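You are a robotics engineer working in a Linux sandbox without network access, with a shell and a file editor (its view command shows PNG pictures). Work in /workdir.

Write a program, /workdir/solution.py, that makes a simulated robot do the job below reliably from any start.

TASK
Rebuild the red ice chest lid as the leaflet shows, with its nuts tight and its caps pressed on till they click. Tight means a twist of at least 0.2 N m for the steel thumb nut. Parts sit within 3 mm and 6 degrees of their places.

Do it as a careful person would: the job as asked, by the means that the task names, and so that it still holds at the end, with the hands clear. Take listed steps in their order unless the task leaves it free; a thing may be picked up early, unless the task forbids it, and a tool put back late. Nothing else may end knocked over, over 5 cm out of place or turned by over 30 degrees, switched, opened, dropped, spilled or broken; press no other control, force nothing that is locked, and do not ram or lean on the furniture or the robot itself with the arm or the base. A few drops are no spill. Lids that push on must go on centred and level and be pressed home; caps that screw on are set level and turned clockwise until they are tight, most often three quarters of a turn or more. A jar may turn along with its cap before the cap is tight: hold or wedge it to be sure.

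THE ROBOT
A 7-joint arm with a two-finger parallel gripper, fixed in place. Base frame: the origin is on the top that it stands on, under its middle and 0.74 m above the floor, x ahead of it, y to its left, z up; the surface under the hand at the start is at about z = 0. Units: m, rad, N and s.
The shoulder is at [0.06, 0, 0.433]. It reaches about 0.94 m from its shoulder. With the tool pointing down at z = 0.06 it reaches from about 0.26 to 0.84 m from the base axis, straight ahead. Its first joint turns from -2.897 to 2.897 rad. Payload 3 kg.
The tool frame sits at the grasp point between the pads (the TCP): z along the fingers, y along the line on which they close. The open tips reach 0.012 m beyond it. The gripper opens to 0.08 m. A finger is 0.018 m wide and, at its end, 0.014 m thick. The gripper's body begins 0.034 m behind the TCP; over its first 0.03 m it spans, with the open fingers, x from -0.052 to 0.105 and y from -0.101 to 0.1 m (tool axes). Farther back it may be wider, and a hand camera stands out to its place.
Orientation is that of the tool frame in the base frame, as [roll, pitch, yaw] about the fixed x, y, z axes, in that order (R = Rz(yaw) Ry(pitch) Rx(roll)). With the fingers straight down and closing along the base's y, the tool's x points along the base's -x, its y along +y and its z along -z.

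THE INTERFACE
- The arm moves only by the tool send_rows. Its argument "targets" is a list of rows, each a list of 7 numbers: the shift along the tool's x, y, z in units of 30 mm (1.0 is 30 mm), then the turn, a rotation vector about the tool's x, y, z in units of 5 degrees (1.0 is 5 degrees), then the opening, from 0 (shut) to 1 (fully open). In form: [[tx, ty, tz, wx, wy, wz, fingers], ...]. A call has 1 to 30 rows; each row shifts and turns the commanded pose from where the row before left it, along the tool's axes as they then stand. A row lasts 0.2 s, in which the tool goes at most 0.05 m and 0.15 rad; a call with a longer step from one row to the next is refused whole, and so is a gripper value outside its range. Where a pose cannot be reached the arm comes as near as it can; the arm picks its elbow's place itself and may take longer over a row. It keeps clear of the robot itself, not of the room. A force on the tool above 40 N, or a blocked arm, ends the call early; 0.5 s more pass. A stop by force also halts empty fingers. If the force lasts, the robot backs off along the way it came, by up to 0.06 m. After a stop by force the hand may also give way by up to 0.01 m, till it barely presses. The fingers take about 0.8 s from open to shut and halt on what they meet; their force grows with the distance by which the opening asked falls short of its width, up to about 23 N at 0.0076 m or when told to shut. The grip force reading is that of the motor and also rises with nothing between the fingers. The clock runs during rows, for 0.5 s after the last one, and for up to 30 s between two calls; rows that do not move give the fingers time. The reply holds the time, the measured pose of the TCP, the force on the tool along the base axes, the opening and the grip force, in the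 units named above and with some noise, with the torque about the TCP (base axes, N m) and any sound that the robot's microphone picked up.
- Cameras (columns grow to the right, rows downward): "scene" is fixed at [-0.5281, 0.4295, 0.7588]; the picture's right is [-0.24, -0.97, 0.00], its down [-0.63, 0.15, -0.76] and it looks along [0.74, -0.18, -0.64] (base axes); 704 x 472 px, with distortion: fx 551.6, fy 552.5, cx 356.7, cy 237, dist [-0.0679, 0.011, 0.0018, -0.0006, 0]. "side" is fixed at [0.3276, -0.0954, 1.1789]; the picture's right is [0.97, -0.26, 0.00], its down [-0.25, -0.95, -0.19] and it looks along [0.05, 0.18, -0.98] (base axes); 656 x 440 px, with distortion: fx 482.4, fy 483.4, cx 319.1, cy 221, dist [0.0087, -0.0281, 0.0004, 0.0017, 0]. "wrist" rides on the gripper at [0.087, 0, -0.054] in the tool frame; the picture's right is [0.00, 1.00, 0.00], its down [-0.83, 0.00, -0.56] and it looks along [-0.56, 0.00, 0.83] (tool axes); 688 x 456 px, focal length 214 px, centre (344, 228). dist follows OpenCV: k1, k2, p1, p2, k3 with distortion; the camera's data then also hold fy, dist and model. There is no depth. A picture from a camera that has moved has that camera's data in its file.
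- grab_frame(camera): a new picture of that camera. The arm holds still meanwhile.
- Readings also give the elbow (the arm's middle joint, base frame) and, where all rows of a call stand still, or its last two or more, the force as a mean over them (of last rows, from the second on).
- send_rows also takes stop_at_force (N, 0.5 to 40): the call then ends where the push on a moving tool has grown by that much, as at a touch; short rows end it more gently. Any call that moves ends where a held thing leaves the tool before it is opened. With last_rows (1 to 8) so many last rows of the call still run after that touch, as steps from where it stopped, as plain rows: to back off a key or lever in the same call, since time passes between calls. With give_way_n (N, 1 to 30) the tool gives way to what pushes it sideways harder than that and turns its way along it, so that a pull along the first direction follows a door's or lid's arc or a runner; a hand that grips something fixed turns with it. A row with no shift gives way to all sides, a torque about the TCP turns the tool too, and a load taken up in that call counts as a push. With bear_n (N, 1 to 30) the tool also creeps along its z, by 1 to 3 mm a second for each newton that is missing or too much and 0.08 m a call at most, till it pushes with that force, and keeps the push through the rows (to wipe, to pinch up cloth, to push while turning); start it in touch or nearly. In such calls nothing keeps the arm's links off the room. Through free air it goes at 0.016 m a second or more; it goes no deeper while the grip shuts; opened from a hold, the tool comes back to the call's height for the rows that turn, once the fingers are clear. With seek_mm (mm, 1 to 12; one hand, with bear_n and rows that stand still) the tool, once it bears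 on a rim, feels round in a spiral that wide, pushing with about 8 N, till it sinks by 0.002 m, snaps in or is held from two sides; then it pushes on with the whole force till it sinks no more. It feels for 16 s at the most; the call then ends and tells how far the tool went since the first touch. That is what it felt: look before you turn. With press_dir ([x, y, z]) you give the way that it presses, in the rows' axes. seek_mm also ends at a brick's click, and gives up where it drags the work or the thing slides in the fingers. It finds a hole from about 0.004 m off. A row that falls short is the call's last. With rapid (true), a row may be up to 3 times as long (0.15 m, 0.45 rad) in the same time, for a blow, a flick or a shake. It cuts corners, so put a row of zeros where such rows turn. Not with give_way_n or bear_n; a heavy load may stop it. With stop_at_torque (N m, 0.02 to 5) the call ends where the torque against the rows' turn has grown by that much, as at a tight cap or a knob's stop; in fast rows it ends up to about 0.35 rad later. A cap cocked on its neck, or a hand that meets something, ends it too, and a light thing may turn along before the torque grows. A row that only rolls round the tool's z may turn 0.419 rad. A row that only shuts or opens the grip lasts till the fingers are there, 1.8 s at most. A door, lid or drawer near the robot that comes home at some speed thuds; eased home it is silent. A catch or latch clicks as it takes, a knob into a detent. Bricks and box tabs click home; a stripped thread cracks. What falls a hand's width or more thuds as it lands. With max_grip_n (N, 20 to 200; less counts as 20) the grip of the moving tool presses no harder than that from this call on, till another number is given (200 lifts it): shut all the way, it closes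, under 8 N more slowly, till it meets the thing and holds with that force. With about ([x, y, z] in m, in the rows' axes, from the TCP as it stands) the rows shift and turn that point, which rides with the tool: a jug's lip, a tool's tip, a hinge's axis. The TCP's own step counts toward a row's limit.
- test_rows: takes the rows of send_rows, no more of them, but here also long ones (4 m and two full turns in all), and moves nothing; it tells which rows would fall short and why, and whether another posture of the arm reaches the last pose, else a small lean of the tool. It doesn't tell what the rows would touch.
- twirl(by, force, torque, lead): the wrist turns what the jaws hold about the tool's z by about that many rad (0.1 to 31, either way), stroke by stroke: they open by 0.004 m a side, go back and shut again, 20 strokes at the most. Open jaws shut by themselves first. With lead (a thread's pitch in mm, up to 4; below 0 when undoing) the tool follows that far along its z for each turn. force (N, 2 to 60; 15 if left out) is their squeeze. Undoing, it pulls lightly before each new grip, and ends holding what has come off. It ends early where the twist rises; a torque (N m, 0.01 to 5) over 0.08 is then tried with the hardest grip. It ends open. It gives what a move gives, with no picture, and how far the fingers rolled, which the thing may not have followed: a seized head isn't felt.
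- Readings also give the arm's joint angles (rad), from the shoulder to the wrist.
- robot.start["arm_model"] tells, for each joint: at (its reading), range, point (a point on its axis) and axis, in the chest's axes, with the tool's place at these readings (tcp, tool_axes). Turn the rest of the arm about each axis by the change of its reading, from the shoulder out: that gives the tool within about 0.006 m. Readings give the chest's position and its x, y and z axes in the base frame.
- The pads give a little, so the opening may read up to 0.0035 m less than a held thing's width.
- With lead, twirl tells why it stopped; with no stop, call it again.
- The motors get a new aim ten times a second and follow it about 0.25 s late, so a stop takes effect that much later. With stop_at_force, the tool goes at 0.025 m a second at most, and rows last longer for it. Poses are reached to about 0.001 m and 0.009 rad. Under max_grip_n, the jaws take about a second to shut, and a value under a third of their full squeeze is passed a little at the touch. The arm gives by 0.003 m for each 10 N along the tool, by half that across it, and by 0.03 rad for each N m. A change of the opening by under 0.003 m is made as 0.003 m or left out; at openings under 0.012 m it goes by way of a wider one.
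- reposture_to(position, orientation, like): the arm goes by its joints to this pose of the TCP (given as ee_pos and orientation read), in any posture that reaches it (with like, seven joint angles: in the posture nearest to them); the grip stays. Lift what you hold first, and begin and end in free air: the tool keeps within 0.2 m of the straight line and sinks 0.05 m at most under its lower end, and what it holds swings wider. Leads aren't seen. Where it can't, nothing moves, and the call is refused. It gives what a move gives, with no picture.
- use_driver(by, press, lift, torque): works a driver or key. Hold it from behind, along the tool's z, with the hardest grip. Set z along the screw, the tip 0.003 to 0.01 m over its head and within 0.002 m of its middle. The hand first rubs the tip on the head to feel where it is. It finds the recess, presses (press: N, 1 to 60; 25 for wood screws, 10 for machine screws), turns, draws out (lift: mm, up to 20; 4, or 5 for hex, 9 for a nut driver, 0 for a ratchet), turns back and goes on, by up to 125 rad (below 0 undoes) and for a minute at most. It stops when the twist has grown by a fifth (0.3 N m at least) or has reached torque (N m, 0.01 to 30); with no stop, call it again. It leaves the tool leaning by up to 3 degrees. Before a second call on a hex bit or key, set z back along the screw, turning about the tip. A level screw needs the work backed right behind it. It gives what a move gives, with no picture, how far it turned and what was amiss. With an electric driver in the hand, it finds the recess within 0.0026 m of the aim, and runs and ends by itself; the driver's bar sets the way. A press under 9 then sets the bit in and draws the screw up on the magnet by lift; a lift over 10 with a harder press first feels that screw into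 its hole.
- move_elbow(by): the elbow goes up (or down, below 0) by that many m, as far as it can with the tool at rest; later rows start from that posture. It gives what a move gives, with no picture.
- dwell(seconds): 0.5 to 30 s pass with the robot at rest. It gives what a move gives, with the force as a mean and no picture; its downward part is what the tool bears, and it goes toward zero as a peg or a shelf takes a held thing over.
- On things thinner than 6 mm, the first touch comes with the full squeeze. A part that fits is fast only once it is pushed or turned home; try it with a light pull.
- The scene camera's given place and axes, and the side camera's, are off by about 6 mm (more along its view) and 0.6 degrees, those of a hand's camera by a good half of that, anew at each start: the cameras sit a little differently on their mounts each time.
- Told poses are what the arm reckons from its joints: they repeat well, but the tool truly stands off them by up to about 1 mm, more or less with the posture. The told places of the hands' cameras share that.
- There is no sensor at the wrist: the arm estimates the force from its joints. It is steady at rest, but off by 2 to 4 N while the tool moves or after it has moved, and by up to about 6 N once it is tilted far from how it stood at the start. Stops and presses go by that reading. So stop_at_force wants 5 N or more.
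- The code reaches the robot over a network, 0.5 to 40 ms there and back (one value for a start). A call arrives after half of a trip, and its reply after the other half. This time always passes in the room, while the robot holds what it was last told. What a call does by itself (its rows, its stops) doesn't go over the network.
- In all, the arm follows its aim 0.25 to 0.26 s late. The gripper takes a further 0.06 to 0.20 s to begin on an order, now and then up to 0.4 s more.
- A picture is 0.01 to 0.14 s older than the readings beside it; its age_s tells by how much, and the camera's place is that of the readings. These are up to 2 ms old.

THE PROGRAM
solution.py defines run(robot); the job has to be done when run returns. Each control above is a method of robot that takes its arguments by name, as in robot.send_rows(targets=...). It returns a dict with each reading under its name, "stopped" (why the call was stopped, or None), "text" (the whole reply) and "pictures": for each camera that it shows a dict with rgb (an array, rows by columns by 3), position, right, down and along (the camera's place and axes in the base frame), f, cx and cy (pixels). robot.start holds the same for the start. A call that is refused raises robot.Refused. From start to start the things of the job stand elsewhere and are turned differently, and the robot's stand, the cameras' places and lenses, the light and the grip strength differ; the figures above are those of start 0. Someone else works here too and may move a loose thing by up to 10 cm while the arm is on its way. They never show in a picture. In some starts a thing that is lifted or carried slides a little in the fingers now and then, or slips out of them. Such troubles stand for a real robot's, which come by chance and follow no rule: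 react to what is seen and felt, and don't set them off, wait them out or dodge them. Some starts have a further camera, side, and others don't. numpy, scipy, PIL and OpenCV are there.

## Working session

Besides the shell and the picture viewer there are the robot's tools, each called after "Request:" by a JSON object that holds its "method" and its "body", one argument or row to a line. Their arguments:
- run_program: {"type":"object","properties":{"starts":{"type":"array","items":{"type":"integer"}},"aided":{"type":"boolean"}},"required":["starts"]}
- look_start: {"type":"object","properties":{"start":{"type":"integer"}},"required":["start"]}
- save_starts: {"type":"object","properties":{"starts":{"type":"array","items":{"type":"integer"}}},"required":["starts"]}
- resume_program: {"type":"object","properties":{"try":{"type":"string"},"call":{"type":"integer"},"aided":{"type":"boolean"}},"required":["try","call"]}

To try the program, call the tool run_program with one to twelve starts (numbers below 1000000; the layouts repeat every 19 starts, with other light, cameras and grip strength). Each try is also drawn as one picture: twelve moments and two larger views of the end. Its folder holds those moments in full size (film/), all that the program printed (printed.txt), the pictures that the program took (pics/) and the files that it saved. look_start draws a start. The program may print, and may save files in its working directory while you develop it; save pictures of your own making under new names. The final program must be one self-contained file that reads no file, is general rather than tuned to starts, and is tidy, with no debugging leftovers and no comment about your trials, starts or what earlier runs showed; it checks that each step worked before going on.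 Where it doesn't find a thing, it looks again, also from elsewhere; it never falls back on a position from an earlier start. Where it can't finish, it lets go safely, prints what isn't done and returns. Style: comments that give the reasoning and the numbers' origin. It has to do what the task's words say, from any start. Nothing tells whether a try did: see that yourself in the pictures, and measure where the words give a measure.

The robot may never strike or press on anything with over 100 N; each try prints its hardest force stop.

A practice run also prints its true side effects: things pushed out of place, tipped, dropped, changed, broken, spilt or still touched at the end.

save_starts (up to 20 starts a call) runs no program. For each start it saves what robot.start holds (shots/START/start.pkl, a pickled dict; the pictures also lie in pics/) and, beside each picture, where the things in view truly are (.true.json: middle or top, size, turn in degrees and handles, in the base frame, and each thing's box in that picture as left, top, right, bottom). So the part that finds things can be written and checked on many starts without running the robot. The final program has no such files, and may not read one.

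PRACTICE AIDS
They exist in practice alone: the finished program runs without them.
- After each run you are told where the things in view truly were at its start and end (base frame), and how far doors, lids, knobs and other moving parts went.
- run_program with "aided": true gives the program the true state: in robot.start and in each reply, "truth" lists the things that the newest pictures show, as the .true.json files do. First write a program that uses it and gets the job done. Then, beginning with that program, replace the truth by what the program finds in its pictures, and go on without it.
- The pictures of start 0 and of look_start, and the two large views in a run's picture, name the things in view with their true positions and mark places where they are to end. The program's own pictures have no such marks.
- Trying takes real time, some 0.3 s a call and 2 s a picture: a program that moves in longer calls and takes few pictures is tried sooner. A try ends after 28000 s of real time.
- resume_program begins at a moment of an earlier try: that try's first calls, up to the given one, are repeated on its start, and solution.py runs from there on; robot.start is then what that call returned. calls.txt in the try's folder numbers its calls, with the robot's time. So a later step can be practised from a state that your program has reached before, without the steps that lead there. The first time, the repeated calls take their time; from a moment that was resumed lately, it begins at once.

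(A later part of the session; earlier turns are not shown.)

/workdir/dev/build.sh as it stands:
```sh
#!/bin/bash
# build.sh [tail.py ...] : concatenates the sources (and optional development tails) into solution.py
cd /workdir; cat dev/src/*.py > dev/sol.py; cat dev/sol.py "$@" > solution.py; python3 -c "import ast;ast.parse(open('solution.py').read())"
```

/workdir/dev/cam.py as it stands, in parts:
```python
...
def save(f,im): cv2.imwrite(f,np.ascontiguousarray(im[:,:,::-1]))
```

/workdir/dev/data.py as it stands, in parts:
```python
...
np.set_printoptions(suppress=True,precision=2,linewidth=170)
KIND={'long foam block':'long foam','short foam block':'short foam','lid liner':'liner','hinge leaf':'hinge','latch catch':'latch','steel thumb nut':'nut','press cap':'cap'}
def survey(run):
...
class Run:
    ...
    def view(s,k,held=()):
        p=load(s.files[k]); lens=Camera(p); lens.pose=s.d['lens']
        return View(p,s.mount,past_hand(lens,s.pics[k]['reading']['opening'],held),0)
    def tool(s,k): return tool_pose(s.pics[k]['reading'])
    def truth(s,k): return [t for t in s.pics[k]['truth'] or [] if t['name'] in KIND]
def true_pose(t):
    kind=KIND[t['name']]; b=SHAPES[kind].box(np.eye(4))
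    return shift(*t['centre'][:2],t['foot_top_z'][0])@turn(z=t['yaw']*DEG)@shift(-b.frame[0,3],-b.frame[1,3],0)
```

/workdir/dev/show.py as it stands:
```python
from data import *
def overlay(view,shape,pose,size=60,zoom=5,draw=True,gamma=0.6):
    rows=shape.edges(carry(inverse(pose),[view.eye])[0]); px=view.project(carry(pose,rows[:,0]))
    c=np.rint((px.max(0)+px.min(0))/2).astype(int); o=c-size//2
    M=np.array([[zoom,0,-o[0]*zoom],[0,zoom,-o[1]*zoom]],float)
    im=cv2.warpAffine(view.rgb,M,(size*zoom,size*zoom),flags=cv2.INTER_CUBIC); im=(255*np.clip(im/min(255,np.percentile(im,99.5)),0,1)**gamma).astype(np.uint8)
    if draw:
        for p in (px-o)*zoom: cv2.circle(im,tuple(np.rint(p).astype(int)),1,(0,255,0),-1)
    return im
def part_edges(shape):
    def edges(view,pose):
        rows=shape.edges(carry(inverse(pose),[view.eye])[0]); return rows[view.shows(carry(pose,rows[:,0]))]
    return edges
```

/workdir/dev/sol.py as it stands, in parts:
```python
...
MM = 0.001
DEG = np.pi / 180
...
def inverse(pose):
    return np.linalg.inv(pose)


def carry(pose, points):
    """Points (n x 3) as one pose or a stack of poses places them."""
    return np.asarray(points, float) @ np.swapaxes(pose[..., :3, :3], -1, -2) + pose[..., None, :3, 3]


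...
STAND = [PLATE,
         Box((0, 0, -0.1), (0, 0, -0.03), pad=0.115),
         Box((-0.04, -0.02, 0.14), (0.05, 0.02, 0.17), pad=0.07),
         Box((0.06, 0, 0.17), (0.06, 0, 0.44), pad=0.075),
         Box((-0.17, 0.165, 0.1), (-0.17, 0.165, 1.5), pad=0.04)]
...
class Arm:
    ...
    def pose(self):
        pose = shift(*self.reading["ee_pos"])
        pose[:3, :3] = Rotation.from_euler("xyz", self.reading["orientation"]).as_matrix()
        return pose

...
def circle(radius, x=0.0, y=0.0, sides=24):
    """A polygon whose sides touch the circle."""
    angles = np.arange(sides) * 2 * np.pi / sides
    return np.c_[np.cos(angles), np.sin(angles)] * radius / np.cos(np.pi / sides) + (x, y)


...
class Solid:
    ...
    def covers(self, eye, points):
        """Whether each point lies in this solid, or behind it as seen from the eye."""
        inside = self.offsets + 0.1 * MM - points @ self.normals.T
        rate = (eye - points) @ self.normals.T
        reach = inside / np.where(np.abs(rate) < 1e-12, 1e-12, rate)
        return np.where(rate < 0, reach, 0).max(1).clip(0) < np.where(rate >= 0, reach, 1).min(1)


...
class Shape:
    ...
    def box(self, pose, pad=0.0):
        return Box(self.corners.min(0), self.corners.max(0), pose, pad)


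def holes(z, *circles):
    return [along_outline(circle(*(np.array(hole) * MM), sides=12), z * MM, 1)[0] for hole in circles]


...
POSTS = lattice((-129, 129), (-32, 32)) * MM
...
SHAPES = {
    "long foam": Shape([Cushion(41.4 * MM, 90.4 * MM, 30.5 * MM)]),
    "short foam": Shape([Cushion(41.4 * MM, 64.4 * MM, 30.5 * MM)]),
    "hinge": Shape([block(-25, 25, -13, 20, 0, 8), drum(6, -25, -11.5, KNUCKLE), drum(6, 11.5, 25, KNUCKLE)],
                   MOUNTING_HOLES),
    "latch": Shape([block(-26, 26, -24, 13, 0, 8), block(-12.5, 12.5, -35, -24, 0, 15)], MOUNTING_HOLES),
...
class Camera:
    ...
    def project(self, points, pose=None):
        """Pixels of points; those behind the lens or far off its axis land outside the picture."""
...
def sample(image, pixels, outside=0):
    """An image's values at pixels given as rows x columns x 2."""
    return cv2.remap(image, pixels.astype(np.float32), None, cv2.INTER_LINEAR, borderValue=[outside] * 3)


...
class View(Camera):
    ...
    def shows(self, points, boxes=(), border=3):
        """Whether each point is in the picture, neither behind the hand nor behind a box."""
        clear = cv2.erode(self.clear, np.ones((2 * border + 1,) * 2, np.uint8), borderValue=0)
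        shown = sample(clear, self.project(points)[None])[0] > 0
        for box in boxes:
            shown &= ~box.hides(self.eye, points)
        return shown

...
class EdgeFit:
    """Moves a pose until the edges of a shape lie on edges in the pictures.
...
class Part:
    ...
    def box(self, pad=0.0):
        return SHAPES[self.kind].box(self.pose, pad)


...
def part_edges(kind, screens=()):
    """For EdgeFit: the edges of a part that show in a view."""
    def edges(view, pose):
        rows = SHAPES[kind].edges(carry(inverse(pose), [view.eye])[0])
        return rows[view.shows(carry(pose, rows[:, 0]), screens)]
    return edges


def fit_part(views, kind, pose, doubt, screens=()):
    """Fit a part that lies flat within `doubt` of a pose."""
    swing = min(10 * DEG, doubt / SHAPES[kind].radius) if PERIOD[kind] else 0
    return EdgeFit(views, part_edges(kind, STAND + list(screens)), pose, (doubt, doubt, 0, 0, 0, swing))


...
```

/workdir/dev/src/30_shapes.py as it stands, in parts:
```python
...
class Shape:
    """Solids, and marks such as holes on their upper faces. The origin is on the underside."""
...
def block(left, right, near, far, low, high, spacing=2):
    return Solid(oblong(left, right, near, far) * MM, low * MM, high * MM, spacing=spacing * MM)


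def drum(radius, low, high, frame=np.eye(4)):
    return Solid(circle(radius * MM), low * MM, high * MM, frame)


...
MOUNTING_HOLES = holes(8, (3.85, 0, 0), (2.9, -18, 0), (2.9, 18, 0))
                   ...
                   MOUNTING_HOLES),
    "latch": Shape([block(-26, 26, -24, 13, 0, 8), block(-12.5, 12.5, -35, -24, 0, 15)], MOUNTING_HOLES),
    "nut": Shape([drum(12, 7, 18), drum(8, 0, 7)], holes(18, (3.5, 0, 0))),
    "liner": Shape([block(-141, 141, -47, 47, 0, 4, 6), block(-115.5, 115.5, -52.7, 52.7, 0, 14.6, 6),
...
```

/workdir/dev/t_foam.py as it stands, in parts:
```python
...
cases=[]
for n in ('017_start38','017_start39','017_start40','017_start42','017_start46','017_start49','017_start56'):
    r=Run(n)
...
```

```bash
cd /workdir/dev; cat t_close.py t_held.py; timeout 500 python3 t_close.py 2>&1 | tail -70
```

```text
from data import *
from show import overlay
want=sys.argv[1:]; rows=[]
for kind in want:
    C=[]
    for n in ('017_start38','017_start39','017_start42','017_start46'):
        r=Run(n)
        for k,p in enumerate(r.pics):
            eye=(r.tool(k)@r.d['lens'])[:3,3]
            for t in r.truth(k):
                if KIND[t['name']]!=kind or (p['held'] and p['held'][0]==kind) or t['foot_top_z'][0]>0.002: continue
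                d=eye-t['centre']; 
                if np.linalg.norm(d)<0.17: C.append((np.linalg.norm(d),np.arctan2(d[2],np.hypot(d[0],d[1])),wrap(np.arctan2(d[1],d[0])-t['yaw']*DEG),r,k,t))
    ims=[]; used=[]
    for d,el,az,r,k,t in sorted(C,key=lambda c:c[0]):
        if any(abs(el-e)<0.15 and abs(wrap(az-a))<0.6 and rr is r for e,a,rr in used): continue
        v=r.view(k); P=true_pose(t)
        if not v.shows(carry(P,SHAPES[kind].corners)).all(): continue
        used.append((el,az,r)); f=fit_part([v],kind,P,2*MM); px=v.project(carry(P,SHAPES[kind].corners)); size=int(np.ptp(px,axis=0).max()*1.25)
        ims.append(cv2.resize(overlay(v,SHAPES[kind],f.pose,size=size,zoom=max(2,360//size)),(300,300)))
        if len(ims)==5: break
    print(kind,t['size']); rows.append(np.hstack(ims+[ims[0]*0]*(5-len(ims))))
save('/tmp/a.png',np.vstack(rows))
from data import *
from show import overlay
import collections
res=collections.defaultdict(list); ims=[]
for n in ('017_start38','017_start39','017_start42','017_start46'):
    r=Run(n)
    for k,p in enumerate(r.pics):
        if not p['held'] or 'foam' in p['held'][0]: continue
        kind,H=p['held']; T=r.tool(k); v=r.view(k); P=T@H
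        c=SHAPES[kind].box(P).frame[:3,3]
        ts=[t for t in r.truth(k) if KIND[t['name']]==kind and np.linalg.norm(t['centre']-c)<0.02]
        if not ts: continue
        t0=time.time()
        f=EdgeFit([v],part_edges(kind),P,(5*MM,0.3*MM,5*MM,0,8*DEG,0),pivot=T)
        c2=SHAPES[kind].box(f.pose).frame[:3,3]
        d=T[:3,:3].T@(c2-c)/MM; tr=T[:3,:3].T@(ts[0]['centre']-c)/MM
        up=T[2,3]>0.06
        res[kind,up].append(np.r_[d,f.change[-1]*8,tr,f.support,f.count])
        if up: print(n,k,kind,'fit',d,round(f.change[-1]*8,1),'truth',tr,ts[0]['tilt'],'sup',round(f.support,2),f.count,'doubt',f.doubt/[MM,MM,MM,DEG])
        if up and n[-2:] in ('42','46') and len(ims)<12 and sum(1 for i in ims if i[0]==(n,kind))<1: ims.append(((n,kind),overlay(v,SHAPES[kind],f.pose,size=120 if kind!='liner' else 360,zoom=3 if kind!='liner' else 1)))
for key,R in sorted(res.items()):
    R=np.array(R); print(key,len(R),'fit mean',R[:,:4].mean(0),'sd',R[:,:4].std(0),'err',(R[:,:3]-R[:,4:7]).mean(0),(R[:,:3]-R[:,4:7]).std(0),'sup',R[:,7].mean().round(2),R[:,7].min().round(2))
ims=[i[1] for i in ims]; ims+=[ims[0]*0]*(-len(ims)%4); save('/tmp/a.png',np.vstack([np.hstack(ims[i:i+4]) for i in range(0,len(ims),4)]))
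Traceback (most recent call last):
  File "/workdir/dev/t_close.py", line 23, in <module>
    save('/tmp/a.png',np.vstack(rows))
                      ~~~~~~~~~^^^^^^
ValueError: need at least one array to concatenate
```

```bash
cd /workdir; python3 - <<'E'
import re
p='dev/src/30_shapes.py'; s=open(p).read()
s=s.replace('''Shape([block(-26, 26, -24, 13, 0, 8), block(-12.5, 12.5, -35, -24, 0, 15)], MOUNTING_HOLES)''','''Shape([block(-26, 26, -24, 13, 0, 8), block(-12.5, 12.5, -29, -24, 0, 10),
                    block(-12.5, 12.5, -35, -24, 10, 15)], MOUNTING_HOLES)''')
s=s.replace("drum(8, 0, 7)","drum(9, 0, 7)")
open(p,'w').write(s)
E
bash dev/build.sh; cd dev; timeout 500 python3 t_close.py latch hinge nut cap 2>&1 | tail -70
```

```text
latch [0.052, 0.048, 0.015]
hinge [0.05, 0.044, 0.012]
nut [0.025, 0.025, 0.018]
cap [0.018, 0.018, 0.017]
```

View /tmp/a.png

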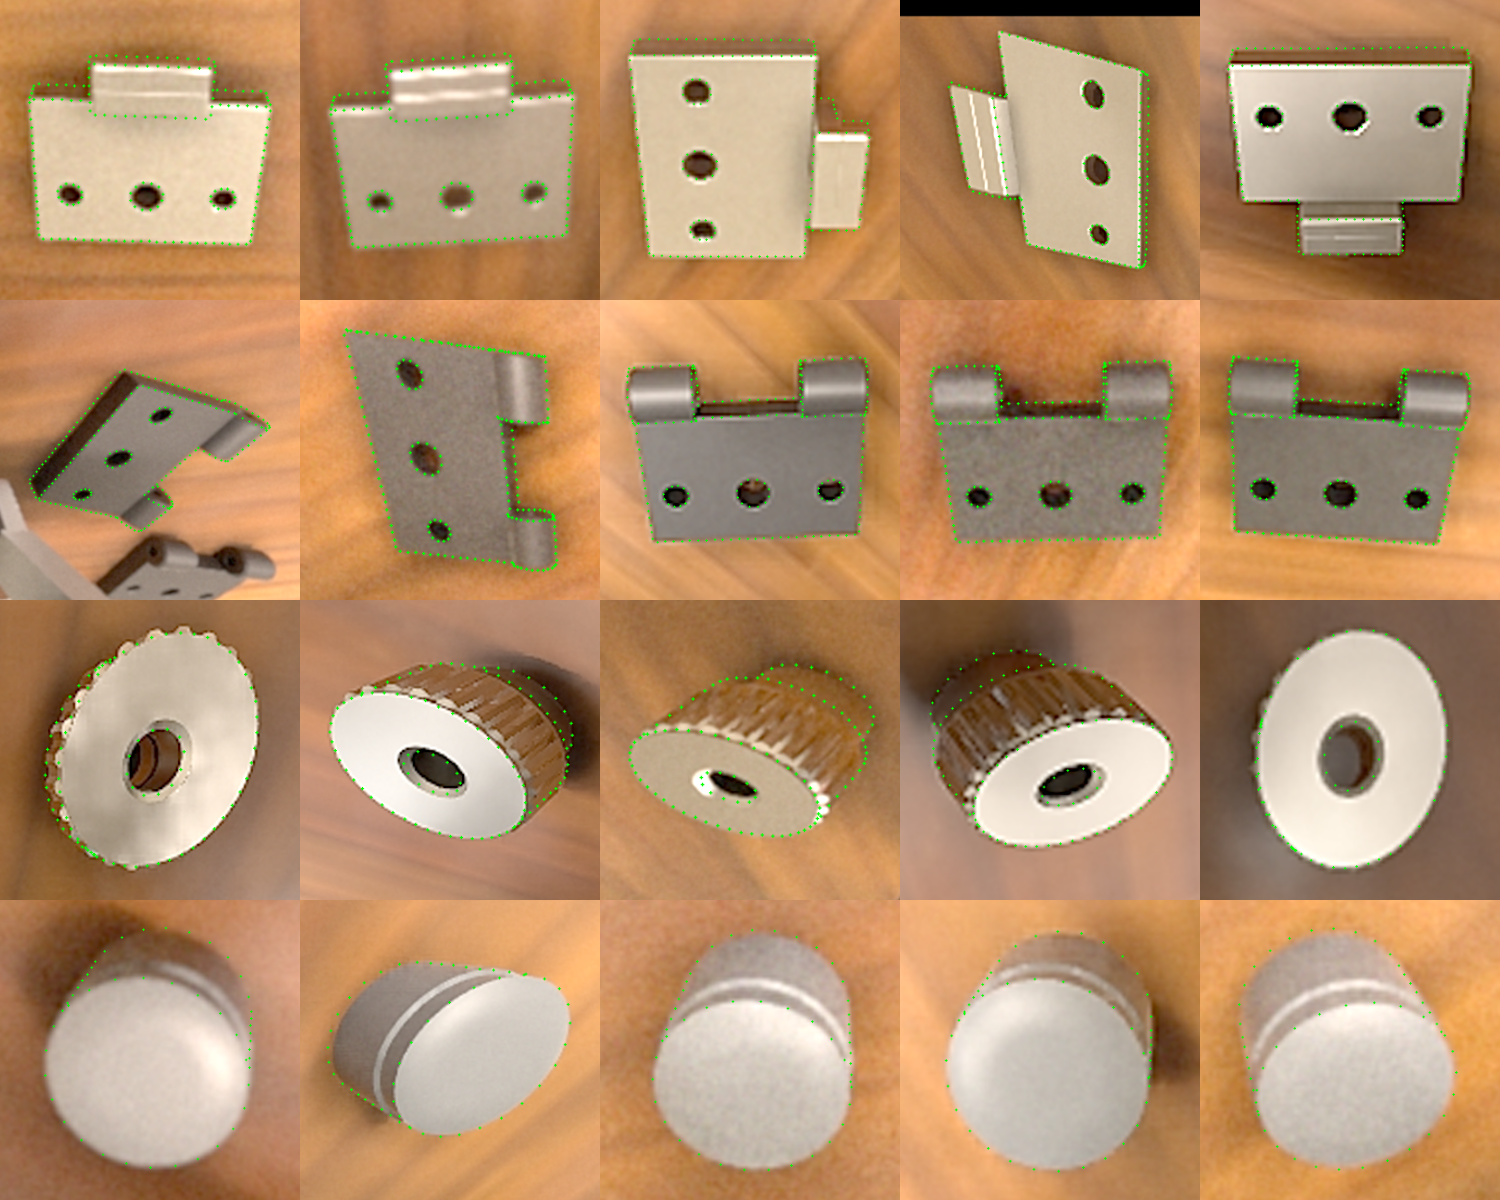

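```bash
cd /workdir/dev; cat > t_held2.py <<'E'
from data import *
import collections
res=collections.defaultdict(list)
for n in ('017_start38','017_start39','017_start42','017_start46','017_start40'):
    r=Run(n); ref=None
    for k,p in enumerate(r.pics):
        if not p['held'] or 'foam' in p['held'][0]: continue
        kind,H=p['held']; T=r.tool(k); v=r.view(k); P=T@H
        c=SHAPES[kind].box(P).frame[:3,3]
        ts=[t for t in r.truth(k) if KIND[t['name']]==kind and np.linalg.norm(t['centre']-c)<0.02]
        if not ts: continue
        tr=T[:3,:3].T@(ts[0]['centre']-c)/MM
        if T[2,3]<0.06:
            f=EdgeFit([v],part_edges(kind),P,(8*MM,0.3*MM,0.3*MM,0,0,0),pivot=T)
            d=T[:3,:3].T@(f.pose[:3,3]-P[:3,3])/MM
            res[kind].append([tr[0],d[0]-tr[0],f.support,f.count])
            H2=inverse(T)@f.pose
            g=EdgeFit([v],part_edges(kind),T@H2,(1*MM,0,4*MM,0,9*DEG,0),pivot=T); ref=(H2,g.change*g.spread/[MM,MM,DEG])
        else:
            g=EdgeFit([v],part_edges(kind),T@ref[0],(1*MM,0,4*MM,0,9*DEG,0),pivot=T)
            print(n,k,kind,'ref',ref[1],'diff',g.change*g.spread/[MM,MM,DEG]-ref[1],'truth',tr,ts[0]['tilt'],'sup',round(g.support,2))
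for kind,R in res.items():
    R=np.array(R); print(kind,len(R),'hover err',R[:,0].mean().round(2),R[:,0].std().round(2),'close err',R[:,1].mean().round(2),R[:,1].std().round(2),'sup',R[:,2].round(2),R[:,3]); print(R[:,:2].T)
E
python3 t_held2.py
```

```text
017_start38 91 hinge ref [-0.4   0.38 -1.21] diff [ 0.23 -0.23  1.26] truth [ 0.96 -0.46  0.69] 0 sup 0.56
017_start38 95 hinge ref [-0.08  0.06  0.14] diff [ 0.46  0.88 -0.75] truth [ 1.3  -0.14  0.3 ] 0 sup 0.64
017_start38 109 latch ref [-0.   -0.01 -0.23] diff [-0.64 -0.11  0.14] truth [ 0.41  0.41 -0.2 ] 0 sup 0.57
017_start38 113 nut ref [-0.27  0.28 -1.12] diff [-0.35 -0.6   0.62] truth [-0.17 -0.26  0.2 ] 0 sup 0.56
017_start38 117 nut ref [-0.27  0.36 -1.54] diff [-0.14  0.22 -0.78] truth [0.41 0.22 0.6 ] 0 sup 0.42
017_start38 127 nut ref [-0.05  0.72 -3.86] diff [-0.34 -0.78  3.65] truth [-0.13 -0.06 -0.3 ] 0 sup 0.67
017_start39 40 hinge ref [ 0.03 -0.02 -0.06] diff [ 0.4  -0.82  2.15] truth [-0.57  0.62 -0.17] 0 sup 0.48
017_start39 44 hinge ref [-0.47  0.37  0.  ] diff [0.14 0.1  0.69] truth [ 1.11 -0.34  0.5 ] 0 sup 0.57
017_start39 48 latch ref [-0.27  0.09 -0.52] diff [-0.54  0.06  1.21] truth [-1.07  0.38 -0.  ] 0 sup 0.49
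017_start39 52 nut ref [-0.27  0.2  -0.21] diff [-0.4  -0.13  0.37] truth [-1.48 -0.49 -0.39] 0 sup 0.55
017_start39 58 nut ref [-0.39  0.27  0.07] diff [-0.3   0.51  0.03] truth [ 0.41 -0.12  0.4 ] 0 sup 0.53
017_start39 64 nut ref [-0.34  0.26 -0.31] diff [-0.83  0.55  0.66] truth [ 1.01  0.26 -0.1 ] 1 sup 0.54
017_start39 68 liner ref [ 0.22 -0.11 -0.12] diff [ 0.26 -1.14  0.26] truth [ 1.34 -0.13 -0.09] 0 sup 0.41
017_start39 72 cap ref [ 0.17 -0.33  3.37] diff [-0.3  -1.29 -9.53] truth [ 0.08 -0.28 -0.4 ] 0 sup 0.75
017_start39 76 cap ref [-0.15  0.13  0.63] diff [ 0.   -3.13  1.56] truth [-0.03 -0.34 -0.3 ] 0 sup 0.59
017_start42 144 hinge ref [-0.19  0.17 -0.34] diff [0.1  1.56 4.57] truth [-0.12 -0.44  2.01] 4 sup 0.62
017_start42 148 hinge ref [-0.26  0.22  0.05] diff [-0.17 -0.19 -0.05] truth [-0.13 -0.15 -0.32] 0 sup 0.77
017_start42 157 latch ref [-0.39  0.37 -0.46] diff [-0.25 -0.96  0.57] truth [-0.39  0.76 -0.57] 0 sup 0.86
017_start42 161 nut ref [-0.61  0.47 -0.07] diff [-0.14  0.71 -0.27] truth [2.69 0.31 0.29] 0 sup 0.58
017_start42 165 nut ref [-0.35  0.48 -1.98] diff [-0.59 -1.12  1.7 ] truth [-0.01 -0.4   0.1 ] 0 sup 0.54
017_start42 171 nut ref [-0.26  0.19 -0.04] diff [-0.59 -0.38  0.37] truth [-0.17 -0.22  0.3 ] 0 sup 0.59
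017_start42 175 liner ref [ 0.01 -0.03 -0.08] diff [ 0.86 -1.52 -0.01] truth [ 1.07 -0.47  0.  ] 0 sup 0.44
017_start46 64 hinge ref [-0.17  0.15  0.17] diff [-0.08  0.92 -0.56] truth [-0.14  0.52  0.01] 0 sup 0.47
017_start46 68 hinge ref [-0.54  0.42 -0.21] diff [ 0.88 -0.89  2.15] truth [-2.03 -0.05  0.43] 1 sup 0.6
017_start46 72 latch ref [-0.55  0.36 -0.52] diff [ 0.36 -0.56  0.61] truth [-0.44 -0.14  0.19] 0 sup 0.62
017_start46 76 nut ref [-0.42  0.38 -0.9 ] diff [-0.05  0.51  0.09] truth [ 0.6  -0.24  0.2 ] 0 sup 0.53
017_start46 80 nut ref [-0.08  0.72 -3.09] diff [-0.66 -0.39  2.81] truth [-0.06 -0.69  0.3 ] 0 sup 0.51
017_start46 84 nut ref [-0.16  0.89 -3.37] diff [-0.7   0.73  0.28] truth [0.78 0.05 0.9 ] 0 sup 0.55
017_start46 88 liner ref [-0.04  0.05  0.06] diff [ 0.53 -1.05  1.21] truth [ 1.25  0.05 -0.5 ] 2 sup 0.43
017_start46 102 cap ref [0.01 0.34 3.61] diff [-0.1  -0.9  -9.06] truth [-1.27  0.84  0.5 ] 0 sup 0.53
017_start46 106 cap ref [  0.04   2.03 -11.07] diff [-0.08 -2.2   5.62] truth [-1.63  0.05  0.29] 0 sup 0.67
017_start46 110 cap ref [  0.06   1.95 -10.99] diff [ 0.16 -3.95  9.69] truth [ 0.01  0.26 -0.2 ] 1 sup 0.5
017_start46 114 cap ref [ -0.09   2.03 -11.49] diff [ 0.04 -3.16  6.92] truth [-0.46 -0.35  0.1 ] 0 sup 0.75
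017_start40 42 hinge ref [-0.93  0.72 -0.31] diff [-0.02 -0.33  0.12] truth [ 0.6  -0.35  0.69] 0 sup 0.75
hinge 9 hover err 0.62 1.11 close err -1.38 1.35 sup [0.76 0.78 0.37 0.84 0.82 0.78 0.7  0.66 0.75] [ 85. 112.  56. 108. 113. 125. 102.  96.  92.]
[[ 1.09  0.82 -1.32  1.49  1.3  -0.18  0.96 -0.9   2.29]
 [-2.06 -1.66  1.37 -2.24 -2.03 -0.8  -1.76  0.17 -3.41]]
latch 10 hover err 0.16 0.67 close err -0.12 0.51 sup [0.85 0.43 0.89 0.88 0.88 0.89 0.53 0.77 0.78 0.56] [119.  62. 124. 123. 124. 125.  79. 106. 108.  81.]
[[-0.29  0.77  0.81  0.2   1.02 -0.07 -0.93 -0.54 -0.4   0.98]
 [-0.01 -0.59 -0.67 -0.22 -0.18  0.15  1.17 -0.02 -0.09 -0.71]]
nut 18 hover err 0.09 0.67 close err -1.0 0.81 sup [0.54 0.49 0.5  0.41 0.36 0.42 0.47 0.61 0.58 0.62 0.72 0.54 0.53 0.06 0.63 0.37 0.41 0.45] [29. 26. 26. 22. 19. 22. 26. 31. 32. 31. 41. 32. 30.  3. 37. 19. 22. 25.]
[[-0.13  0.04  0.68  0.59  0.32  0.18 -1.62 -0.04  0.88  0.57  0.41  1.36 -0.9   0.21 -0.47  0.01 -0.66  0.2 ]
 [-1.09 -1.42 -2.03 -1.84 -1.91 -1.29  0.31 -1.17 -1.81 -0.56 -0.61 -1.67  0.68 -2.02 -0.28 -0.67  0.05 -0.75]]
liner 4 hover err 1.57 0.68 close err -3.14 0.72 sup [0.68 0.88 0.84 0.94] [47. 64. 62. 59.]
[[ 0.74  2.02  2.42  1.1 ]
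 [-2.09 -4.08 -3.41 -2.98]]
cap 12 hover err -0.57 0.4 close err 1.28 0.5 sup [0.19 0.5  0.53 0.54 0.38 0.23 0.31 0.38 0.31 0.54 0.62 0.4 ] [3. 8. 9. 7. 5. 3. 4. 5. 4. 7. 8. 6.]
[[-0.39 -0.75 -1.23 -0.56 -1.02 -0.11 -0.66 -0.79 -0.42 -0.98  0.06  0.05]
 [ 1.69  1.62  1.97  1.29  1.99  1.04  1.39  1.41  0.65  1.24  0.26  0.87]]
```

```bash
cd /workdir; for r in 38 39 42 46; do echo == $r; grep -E "^# (=====|down|felt|verify|pressed|turns|room|inspect|shell)" runs/017_start$r/log.txt | sed -n '/===== hinge/,$p' | sed -E 's/(-?[0-9]+\.[0-9]{2})[0-9]+/\1/g' | grep -v -E "^# (shell|room|turns)" | tr '\n' ' ' | sed 's/# =====/\n/g' | sed -E "s/\('[a-z]+', [0-9.]+\): //g" | cut -c1-330; echo; done
```

```text
== 38

 hinge 105 # inspect hinge {(0.91, 181), (0.33, 68), (0.3, 59), (0.53, 101)} [ 0.85 -1.3   0.  ] # down [ 0.37  0.25 -0.1 ] [-0.09  0.11  0.15] # verify hinge 0.83 165 [-0.44  0.81] -0.22 
 hinge 108 # inspect hinge {(0.85, 177), (0.44, 89), (0.23, 45), (0.57, 112)} [-0.05  1.9   0.  ] # down [-0.44 -0.07 -0.3 ] [-0.09 -0.   -0.  ] # verify hinge 0.78 161 [-0.3   1.27] -0.17 
 latch 109 # inspect latch {(0.35, 71), (0.46, 94), (0.9, 174), (0.42, 81)} [-0.52 -0.92  0.  ] # inspect latch {(0.28, 55), (0.48, 97), (0.9, 175), (0.46, 89)} [0.68 1.69 0.  ] # inspect latch {(0.28, 55), (0.43, 86), (0.86, 167), (0.43, 83)} [-0.37  1.19  0.  ] # inspect latch {(0.34, 68), (0.41, 83), (0.89, 173), (0.44, 85)} 
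 nut 117 # inspect nut {(0.74, 70), (0.25, 13)} [-1.11 -0.56  0.  ] # down [0.39 0.04 6.4 ] [-0.09 -0.29  0.17] # verify nut 0.8 78 [0.16 0.35] -9.57e-17 
 nut 118 # inspect nut {(0.7, 64), (0.23, 12)} [0.31 1.08 0.  ] # down [-0.05  0.1   5.7 ] [-0.09  0.17  0.09] # verify nut 0.71 68 [0.19 0.64] 3.34e-18 
 nut 120 # inspect nut {(0.6, 56), (0.27, 14)} [-0.63 -0.12  0.  ] # inspect nut {(0.68, 64), (0.38, 20)} [-0.59 -0.14  0.  ] # inspect nut {(0.65, 61), (0.25, 13)} [-1.15 -0.13  0.  ] # inspect nut {(0.73, 69), (0.29, 15)} [-0.63  1.41  0.  ] # down [ 0.88 -0.8   6.5 ] [-0.09  0.11  0.22] # inspect nut {(0.22, 21), (0.43, 22)} 

== 39

 hinge 42 # inspect hinge {(0.76, 158), (0.33, 66), (0.29, 55), (0.51, 100)} [-2.1  -0.73  0.  ] # down [ 0.29 -0.51  0.2 ] [-0.09  0.11  0.07] # verify hinge 0.68 140 [-0.57  0.49] -0.05 
 hinge 44 # inspect hinge {(0.87, 174), (0.34, 71), (0.34, 67), (0.61, 117)} [0.14 2.3  0.  ] # down [-0.05  0.37 -0.  ] [0.21 0.   0.03] # verify hinge 0.73 145 [-0.61 -0.49] 0.27 
 latch 46 # inspect latch {(0.37, 75), (0.43, 89), (0.76, 149), (0.38, 72)} [-0.63 -2.16  0.  ] # down [ 0.2  -0.43 14.8 ] [-0.02 -0.    0.26] # felt [-0.8   2.17 -0.8 ] # verify latch 0.78 152 [-0.01  0.49] 0.97 
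 nut 48 # inspect nut {(0.64, 60), (0.33, 17)} [ 1.41 -0.7   0.  ] # down [-0.38  0.12  6.  ] [ 0.09 -0.11  0.07] # verify nut 0.81 77 [-0.13  0.07] -1.04e-16 
 nut 50 # inspect nut {(0.77, 46), (0.29, 7)} [-1.82 -0.43  0.  ] # inspect nut {(0.8, 75), (0.27, 14)} [ 0.59 -0.    0.  ] # down [-0.25 -0.6   5.7 ] [ 0.09 -0.11  0.07] # verify nut 0.81 76 [0.15 0.02] 4.58e-19 
 nut 53 # inspect nut {(0.94, 85), (0.46, 23)} [0.45 0.37 0.  ] # inspect nut {(0.87, 82), (0.25, 13)} [ 0.22 -0.59  0.  ] # down [-0.24  0.32  5.9 ] [ 0.09 -0.   -0.18] # verify nut 0.75 69 [0.45 0.07] 7.61e-18 
 liner 55 # inspect liner {(0.79, 118)} [-0.22 -1.6   0.  ] # down [ 0.14 -0.15  0.1 ] [-0.03  0.11 -0.01] # verify liner 0.5 72 [-0.88  0.05] 0.19 
 cap 59 # inspect cap {(0.36, 33), (0.75, 38)} [-0.87  0.76  0.  ] # down [-0.47 -0.03  0.5 ] [-0.21  0.06 -0.16] # pressed [0.17 0.06 0.3 ] # verify cap 0.78 40 [0.87 0.33] 2.34e-17 
 cap 63 # inspect cap {(0.3, 28), (0.88, 46)} [-2.18 -0.81  0.  ] # down [-0.38 -0.15  4.4 ] [0.09 0.11 0.17] # felt [0.52 0.25 0.4 ] # pressed [ 0.98 -1.73  0.4 ] # verify cap 0.78 40 [0.76 0.15] 1.05e-17 
 cap 66 # inspect cap {(0.23, 22), (0.76, 39)} [ 1.31 -0.49  0.  ] 

== 42

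 hinge 156 # inspect hinge {(0.91, 182), (0.33, 69), (0.33, 65), (0.63, 121)} [1.14 0.48 0.  ] # down [-0.24 -0.72  4.6 ] [-0.21 -0.06 -0.16] # felt [1.46 1.28 1.3 ] # verify hinge 0.84 168 [-0.87 -0.18] -0.19 
 hinge 158 # inspect hinge {(0.88, 182), (0.36, 73), (0.36, 69), (0.6, 118)} [ 0.28 -1.48  0.  ] # down [-0.27 -0.22  0.  ] [-0.03  0.    0.05] # verify hinge 0.72 151 [-0.29  0.35] 0.35 
 latch 161 # inspect latch {(0.23, 49), (0.57, 113), (0.9, 173), (0.41, 80)} [-0.17 -0.63  0.  ] # inspect latch {(0.27, 57), (0.57, 113), (0.93, 178), (0.43, 85)} [-0.39 -0.95  0.  ] # down [-0.09 -0.6   0.1 ] [-0.02 -0.23 -0.06] # verify latch 0.85 163 [-0.64 -0.46] 0.93 
 nut 168 # inspect nut {(0.9, 85), (0.35, 18)} [0.82 0.   0.  ] # down [-1.28  0.3   6.6 ] [-0.09 -0.06  0.09] # verify nut 0.83 80 [-0.06  0.09] -2.10e-17 
 nut 170 # inspect nut {(0.7, 66), (0.27, 14)} [-0.43 -1.31  0.  ] # down [-0.17 -0.34  6.2 ] [-0.09  0.   -0.02] # verify nut 0.85 82 [-0.03  0.31] 2.44e-18 
 nut 172 # inspect nut {(0.89, 80), (0.52, 26)} [-0.64  0.9   0.  ] # inspect nut {(0.8, 75), (0.31, 16)} [1.58 0.08 0.  ] # down [-0.88 -0.15  6.6 ] [ 0.21  0.06 -0.19] # verify nut 0.85 82 [ 0.72 -0.44] 4.17e-16 
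 liner 174 # inspect liner {(0.78, 122)} [-0.6  -1.42  0.  ] # down [ 0.34 -0.06 16.5 ] [-0.09  0.11 -0.02] # felt [-3.06 -1.96 11.2 ] # inspect liner {(0.78, 129)} [2.14 0.4  0.  ] # inspect liner {(0.27, 43)} [-1.25 -5.61  0.  ] # inspect liner {(0.33, 45)} [ 3.78 -1.45  0.  ] # inspect liner {(0.24, 38)} [ 0.25 -3.76  0.  ] #

== 46

 hinge 67 # inspect hinge {(0.77, 159), (0.45, 91), (0.38, 73), (0.52, 102)} [ 0.03 -0.97  0.  ] # down [-0.32 -0.48  0.1 ] [-0.03  0.06 -0.1 ] # verify hinge 0.76 157 [0.67 0.41] 0.16 
 hinge 69 # inspect hinge {(0.79, 163), (0.4, 81), (0.3, 58), (0.48, 94)} [-0.28 -0.15  0.  ] # down [ 0.04 -0.28  0.7 ] [0.09 0.17 0.08] # verify hinge 0.66 137 [ 1.25 -0.04] -0.21 
 latch 71 # inspect latch {(0.27, 54), (0.43, 89), (0.71, 139), (0.41, 78)} [ 0.83 -0.68  0.  ] # down [-0.34  0.03  0.5 ] [-0.21 -0.06 -0.29] # verify latch 0.76 148 [ 0.91 -0.3 ] 0.12 
 nut 73 # inspect nut {(0.52, 48), (0.27, 14)} [-0.69 -1.4   0.  ] # down [-0.88  0.09  5.9 ] [ 0.21 -0.06 -0.03] # verify nut 0.7 64 [0.07 0.23] 1.91e-15 
 nut 75 # inspect nut {(0.64, 60), (0.27, 14)} [ 0.09 -1.02  0.  ] # down [-0.35  0.57  6.4 ] [-0.02  0.34  0.16] # verify nut 0.67 63 [0.08 0.15] 4.04e-15 
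 nut 76 # inspect nut {(0.61, 56), (0.37, 19)} [-0.24 -0.18  0.  ] # down [-0.08  0.12  6.3 ] [-0.21 -0.06 -0.15] # verify nut 0.6 56 [0.57 0.08] 1.89e-15 
 liner 78 # inspect liner {(0.88, 130)} [-2.01 -2.55  0.  ] # down [-0.27  0.91 12.3 ] [ 0.02 -0.17 -0.18] # felt [-3.17  2.51 -0.3 ] # verify liner 0.64 79 [-3.11 -0.76] 0.01 
 cap 82 # inspect cap {(0.41, 39), (0.92, 47)} [ 1.42 -1.27  0.  ] # inspect cap {(0.29, 27), (0.82, 42)} [1.06 0.6  0.  ] # inspect cap {(0.36, 34), (0.78, 40)} [1.15 0.57 0.  ] # inspect cap {(0.41, 39), (0.88, 45)} [ 1.63 -0.14  0.  ] # inspect cap {(0.34, 32), (0.82, 42)} [ 1.24 -0.11  0.  ] # inspect cap {(0.37, 35), (0.84,
 cap 104 # inspect cap {(0.43, 40), (0.9, 46)} [ 1.09 -0.96  0.  ] # down [ 0.06 -0.4   0.5 ] [-0.09  0.06  0.18] # pressed [ 1.01 -0.06  1.4 ] # verify cap 0.85 44 [-0.42  0.29] -1.23e-14 
 cap 107 # inspect cap {(0.4, 38), (0.98, 51)} [0.18 0.15 0.  ] # down [-0.98 -0.03  0.4 ] [-0.02 -0.11  0.27] # pressed [ 0.74  0.1  -0.  ] # verify cap 0.75 39 [-0.03 -0.45] 1.16e-15 
 cap 109 # inspect cap {(0.39, 37), (0.9, 47)} [-0.76 -1.38  0.  ] # down [-0.13  0.16  0.6 ] [-0.09 -0.    0.2 ] # pressed [0.42 0.08 1.4 ] # verify cap 0.87 45 [0.21 0.75] 1.08e-15 
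```

```bash
cd /workdir/dev; cat > t_liner.py <<'E'
from data import *
from show import overlay
ims=[]
for n,ks in (('017_start46',(86,87,89)),('017_start42',(173,174,176)),('017_start39',(66,67,69))):
    r=Run(n)
    for k in ks:
        v=r.view(k); t=[t for t in r.truth(k) if t['name']=='lid liner']
        if not t: print(n,k,'none'); continue
        P=true_pose(t[0]); f=fit_part([v],'liner',P,4*MM); print(n,k,t[0]['centre'],t[0]['yaw'],(inverse(P)@f.pose)[:3,3]/MM,round(f.support,2),f.count,f.doubt/MM, 'eye',carry(inverse(P),[v.eye])[0]/MM)
        im=(255*np.clip(v.rgb/np.percentile(v.rgb,99.5),0,1)**0.8).astype(np.uint8).copy(); im=cv2.resize(im,None,fx=1.4,fy=1.4,interpolation=cv2.INTER_CUBIC)
        rows=SHAPES['liner'].edges(carry(inverse(f.pose),[v.eye])[0])
        for p in (v.project(carry(f.pose,rows[:,0]))+0.5)*1.4-0.5: cv2.circle(im,tuple(np.rint(p).astype(int).tolist()),1,(0,255,0),-1)
        ims.append(im[:520,160:800])
ims+=[ims[0]*0]*(-len(ims)%3); save('/tmp/a.png',np.vstack([np.hstack(ims[i:i+3]) for i in range(0,len(ims),3)]))
E
python3 t_liner.py
```

```text
017_start46 86 [0.235, 0.197, 0.016] 49.0 [-1.1  -0.08  0.  ] 0.88 130 [0.1  0.11 1.66] eye [ 85.42  -4.05 156.35]
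017_start46 87 [0.235, 0.197, 0.016] 49.0 [-2.87 -0.78  0.  ] 0.95 59 [0.37 0.11 1.77] eye [81.83 -3.13 81.34]
017_start46 89 [0.401, -0.035, 0.042] -45.0 [-1.03  0.75  0.  ] 0.67 82 [0.47 0.15 2.34] eye [ 82.14  -1.44 155.85]
017_start42 173 [0.671, -0.233, 0.016] -99.0 [-2.18  1.31  0.  ] 0.78 122 [0.1  0.1  1.52] eye [ 86.4    1.82 164.44]
017_start42 174 [0.672, -0.233, 0.016] -98.0 [-3.54  1.15  0.  ] 0.65 48 [0.35 0.13 1.98] eye [88.32 -0.11 89.04]
017_start42 176 [0.48, 0.04, 0.016] -150.0 [-2.41 -0.53  0.  ] 0.78 129 [0.1  0.11 1.53] eye [ 90.23  -1.91 163.52]
017_start39 66 [0.665, -0.207, 0.016] -82.0 [0.87 1.46 0.  ] 0.79 118 [0.1  0.11 1.67] eye [-86.63  -3.09 159.78]
017_start39 67 [0.666, -0.207, 0.016] -81.0 [-1.84  1.59  0.  ] 0.69 49 [0.38 0.11 2.12] eye [-85.23  -1.71  85.07]
017_start39 69 [0.39, -0.26, 0.042] -1.0 [ 2.51 -0.08  0.  ] 0.51 73 [0.1  0.15 2.33] eye [-84.26  -4.32 160.38]
```

View /tmp/a.png

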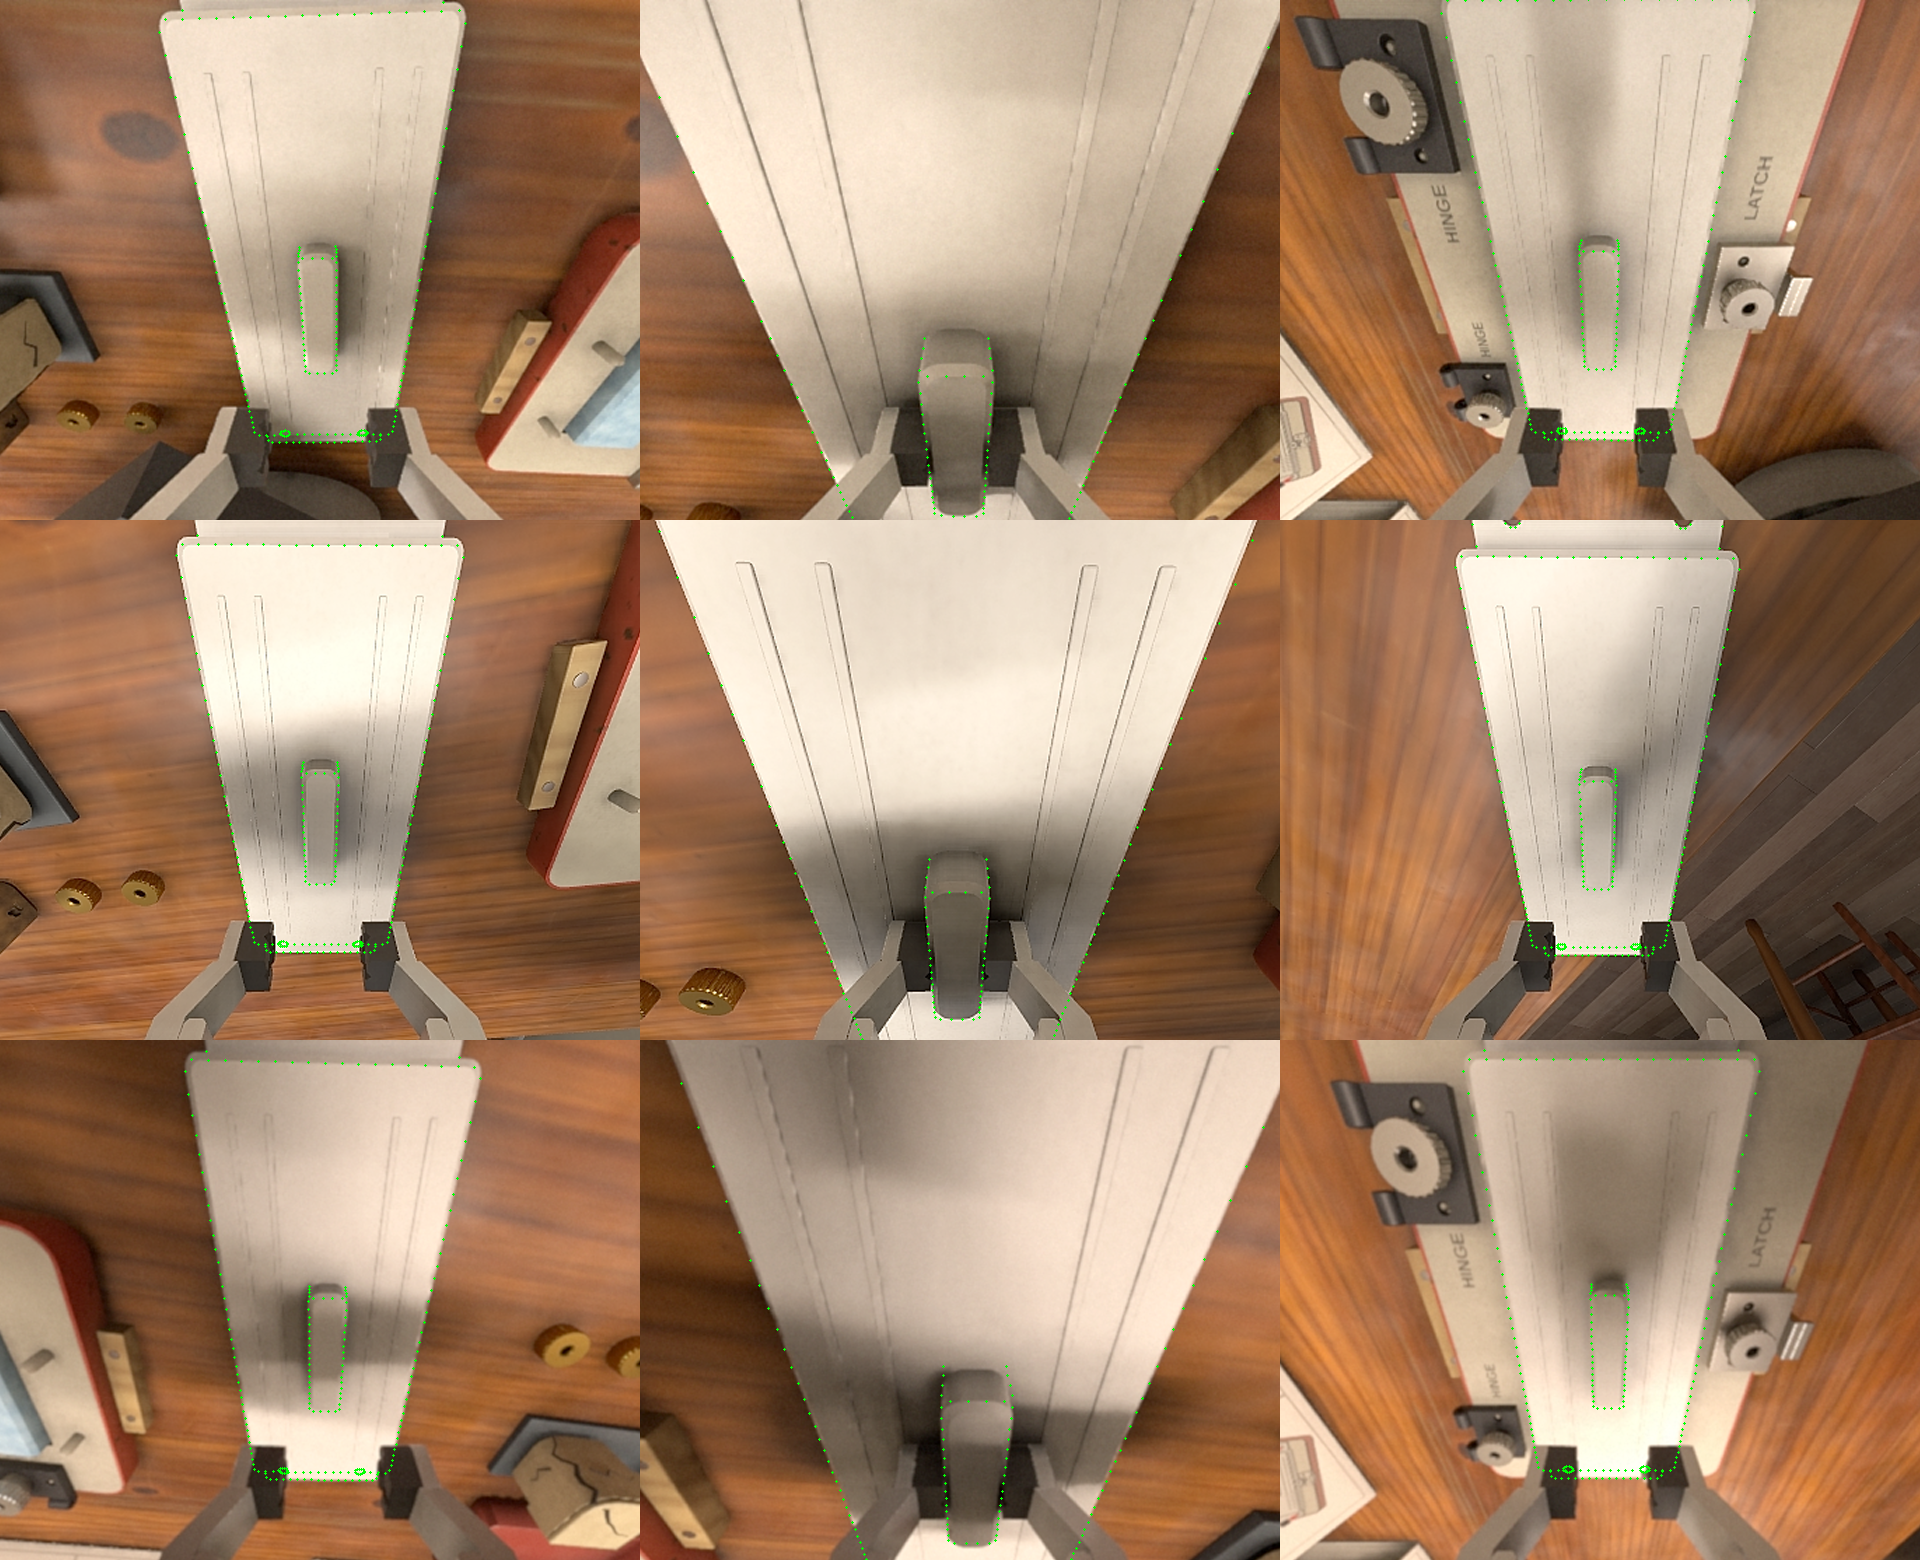

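```bash
cd /workdir/dev; cat > t_liner2.py <<'E'
from data import *
from scipy.ndimage import gaussian_filter1d as g1
H=Shape([block(-141,141,-47,47,0,4,6)],holes(4,*[(3.8,*p/MM) for p in POSTS]))
def hedges(view,pose):
    rows=H.marks; eye=carry(inverse(pose),[view.eye])[0]
    rows=rows[~SHAPES['liner'].solids[1].covers(eye,rows[:,0])]
    return rows[view.shows(carry(pose,rows[:,0]),STAND)]
out=[]
for n in ('017_start46','017_start42','017_start39','017_start38','017_start49','017_start56','017_start40','017_start29'):
    r=Run(n)
    for k in range(len(r.pics)):
        t=[t for t in r.truth(k) if t['name']=='lid liner' and t['tilt']==0]
        if not t or r.pics[k]['held']: continue
        P=true_pose(t[0]); eye=carry(inverse(P),[(r.tool(k)@r.d['lens'])[:3,3]])[0]
        if eye[2]>0.26 or abs(eye[1])>0.12 or abs(eye[0])>0.25: continue
        v=r.view(k)
        if len(hedges(v,P))<24: continue
        f=EdgeFit([v],hedges,P,(3*MM,3*MM,0,0,0,1.5*DEG))
        g=fit_part([v],'liner',P,4*MM)
        if f.support>0.7:
            print(n,k,'eye',(eye/MM).round(),'holes',(inverse(P)@f.pose)[:2,3]/MM,f.count,'full-holes',(inverse(f.pose)@g.pose)[:2,3]/MM,round(g.support,2))
            out.append((v,f.pose,eye))
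ims=[]
for v,P,eye in sorted(out,key=lambda o:np.hypot(abs(o[2][0])-0.13,o[2][2]))[:8]:
    s=np.sign(eye[0]); x,y=np.meshgrid(np.arange(100,150,0.125),np.arange(20,60,0.125))
    im=sample(v.rgb,v.project(carry(P,np.stack([s*x,y,0*x+14],-1)*MM)))
    im=(255*np.clip((im/np.percentile(im,99.5)-0.3)/0.7,0,1)).astype(np.uint8).copy()
    for xx in (110,115,120,125): cv2.line(im,((xx-100)*8,0),((xx-100)*8,40),(0,255,0),1)
    for yy in (45,50,55): cv2.line(im,(0,(yy-20)*8),(40,(yy-20)*8),(0,255,0),1)
    cv2.putText(im,str((eye/MM).round()),(5,60),0,0.5,(0,0,255),1); ims.append(im)
ims+=[ims[0]*0]*(-len(ims)%4); save('/tmp/a.png',np.vstack([np.hstack(ims[i:i+4]) for i in range(0,len(ims),4)]))
E
python3 t_liner2.py | tail -50
```

```text
017_start38 129 eye [ 67. -32. 191.] holes [0.07 1.19] 29 full-holes [-0.01 -0.02] 0.78
017_start38 130 eye [ 68. -36. 190.] holes [0.15 1.2 ] 38 full-holes [-0.06 -0.21] 0.81
```

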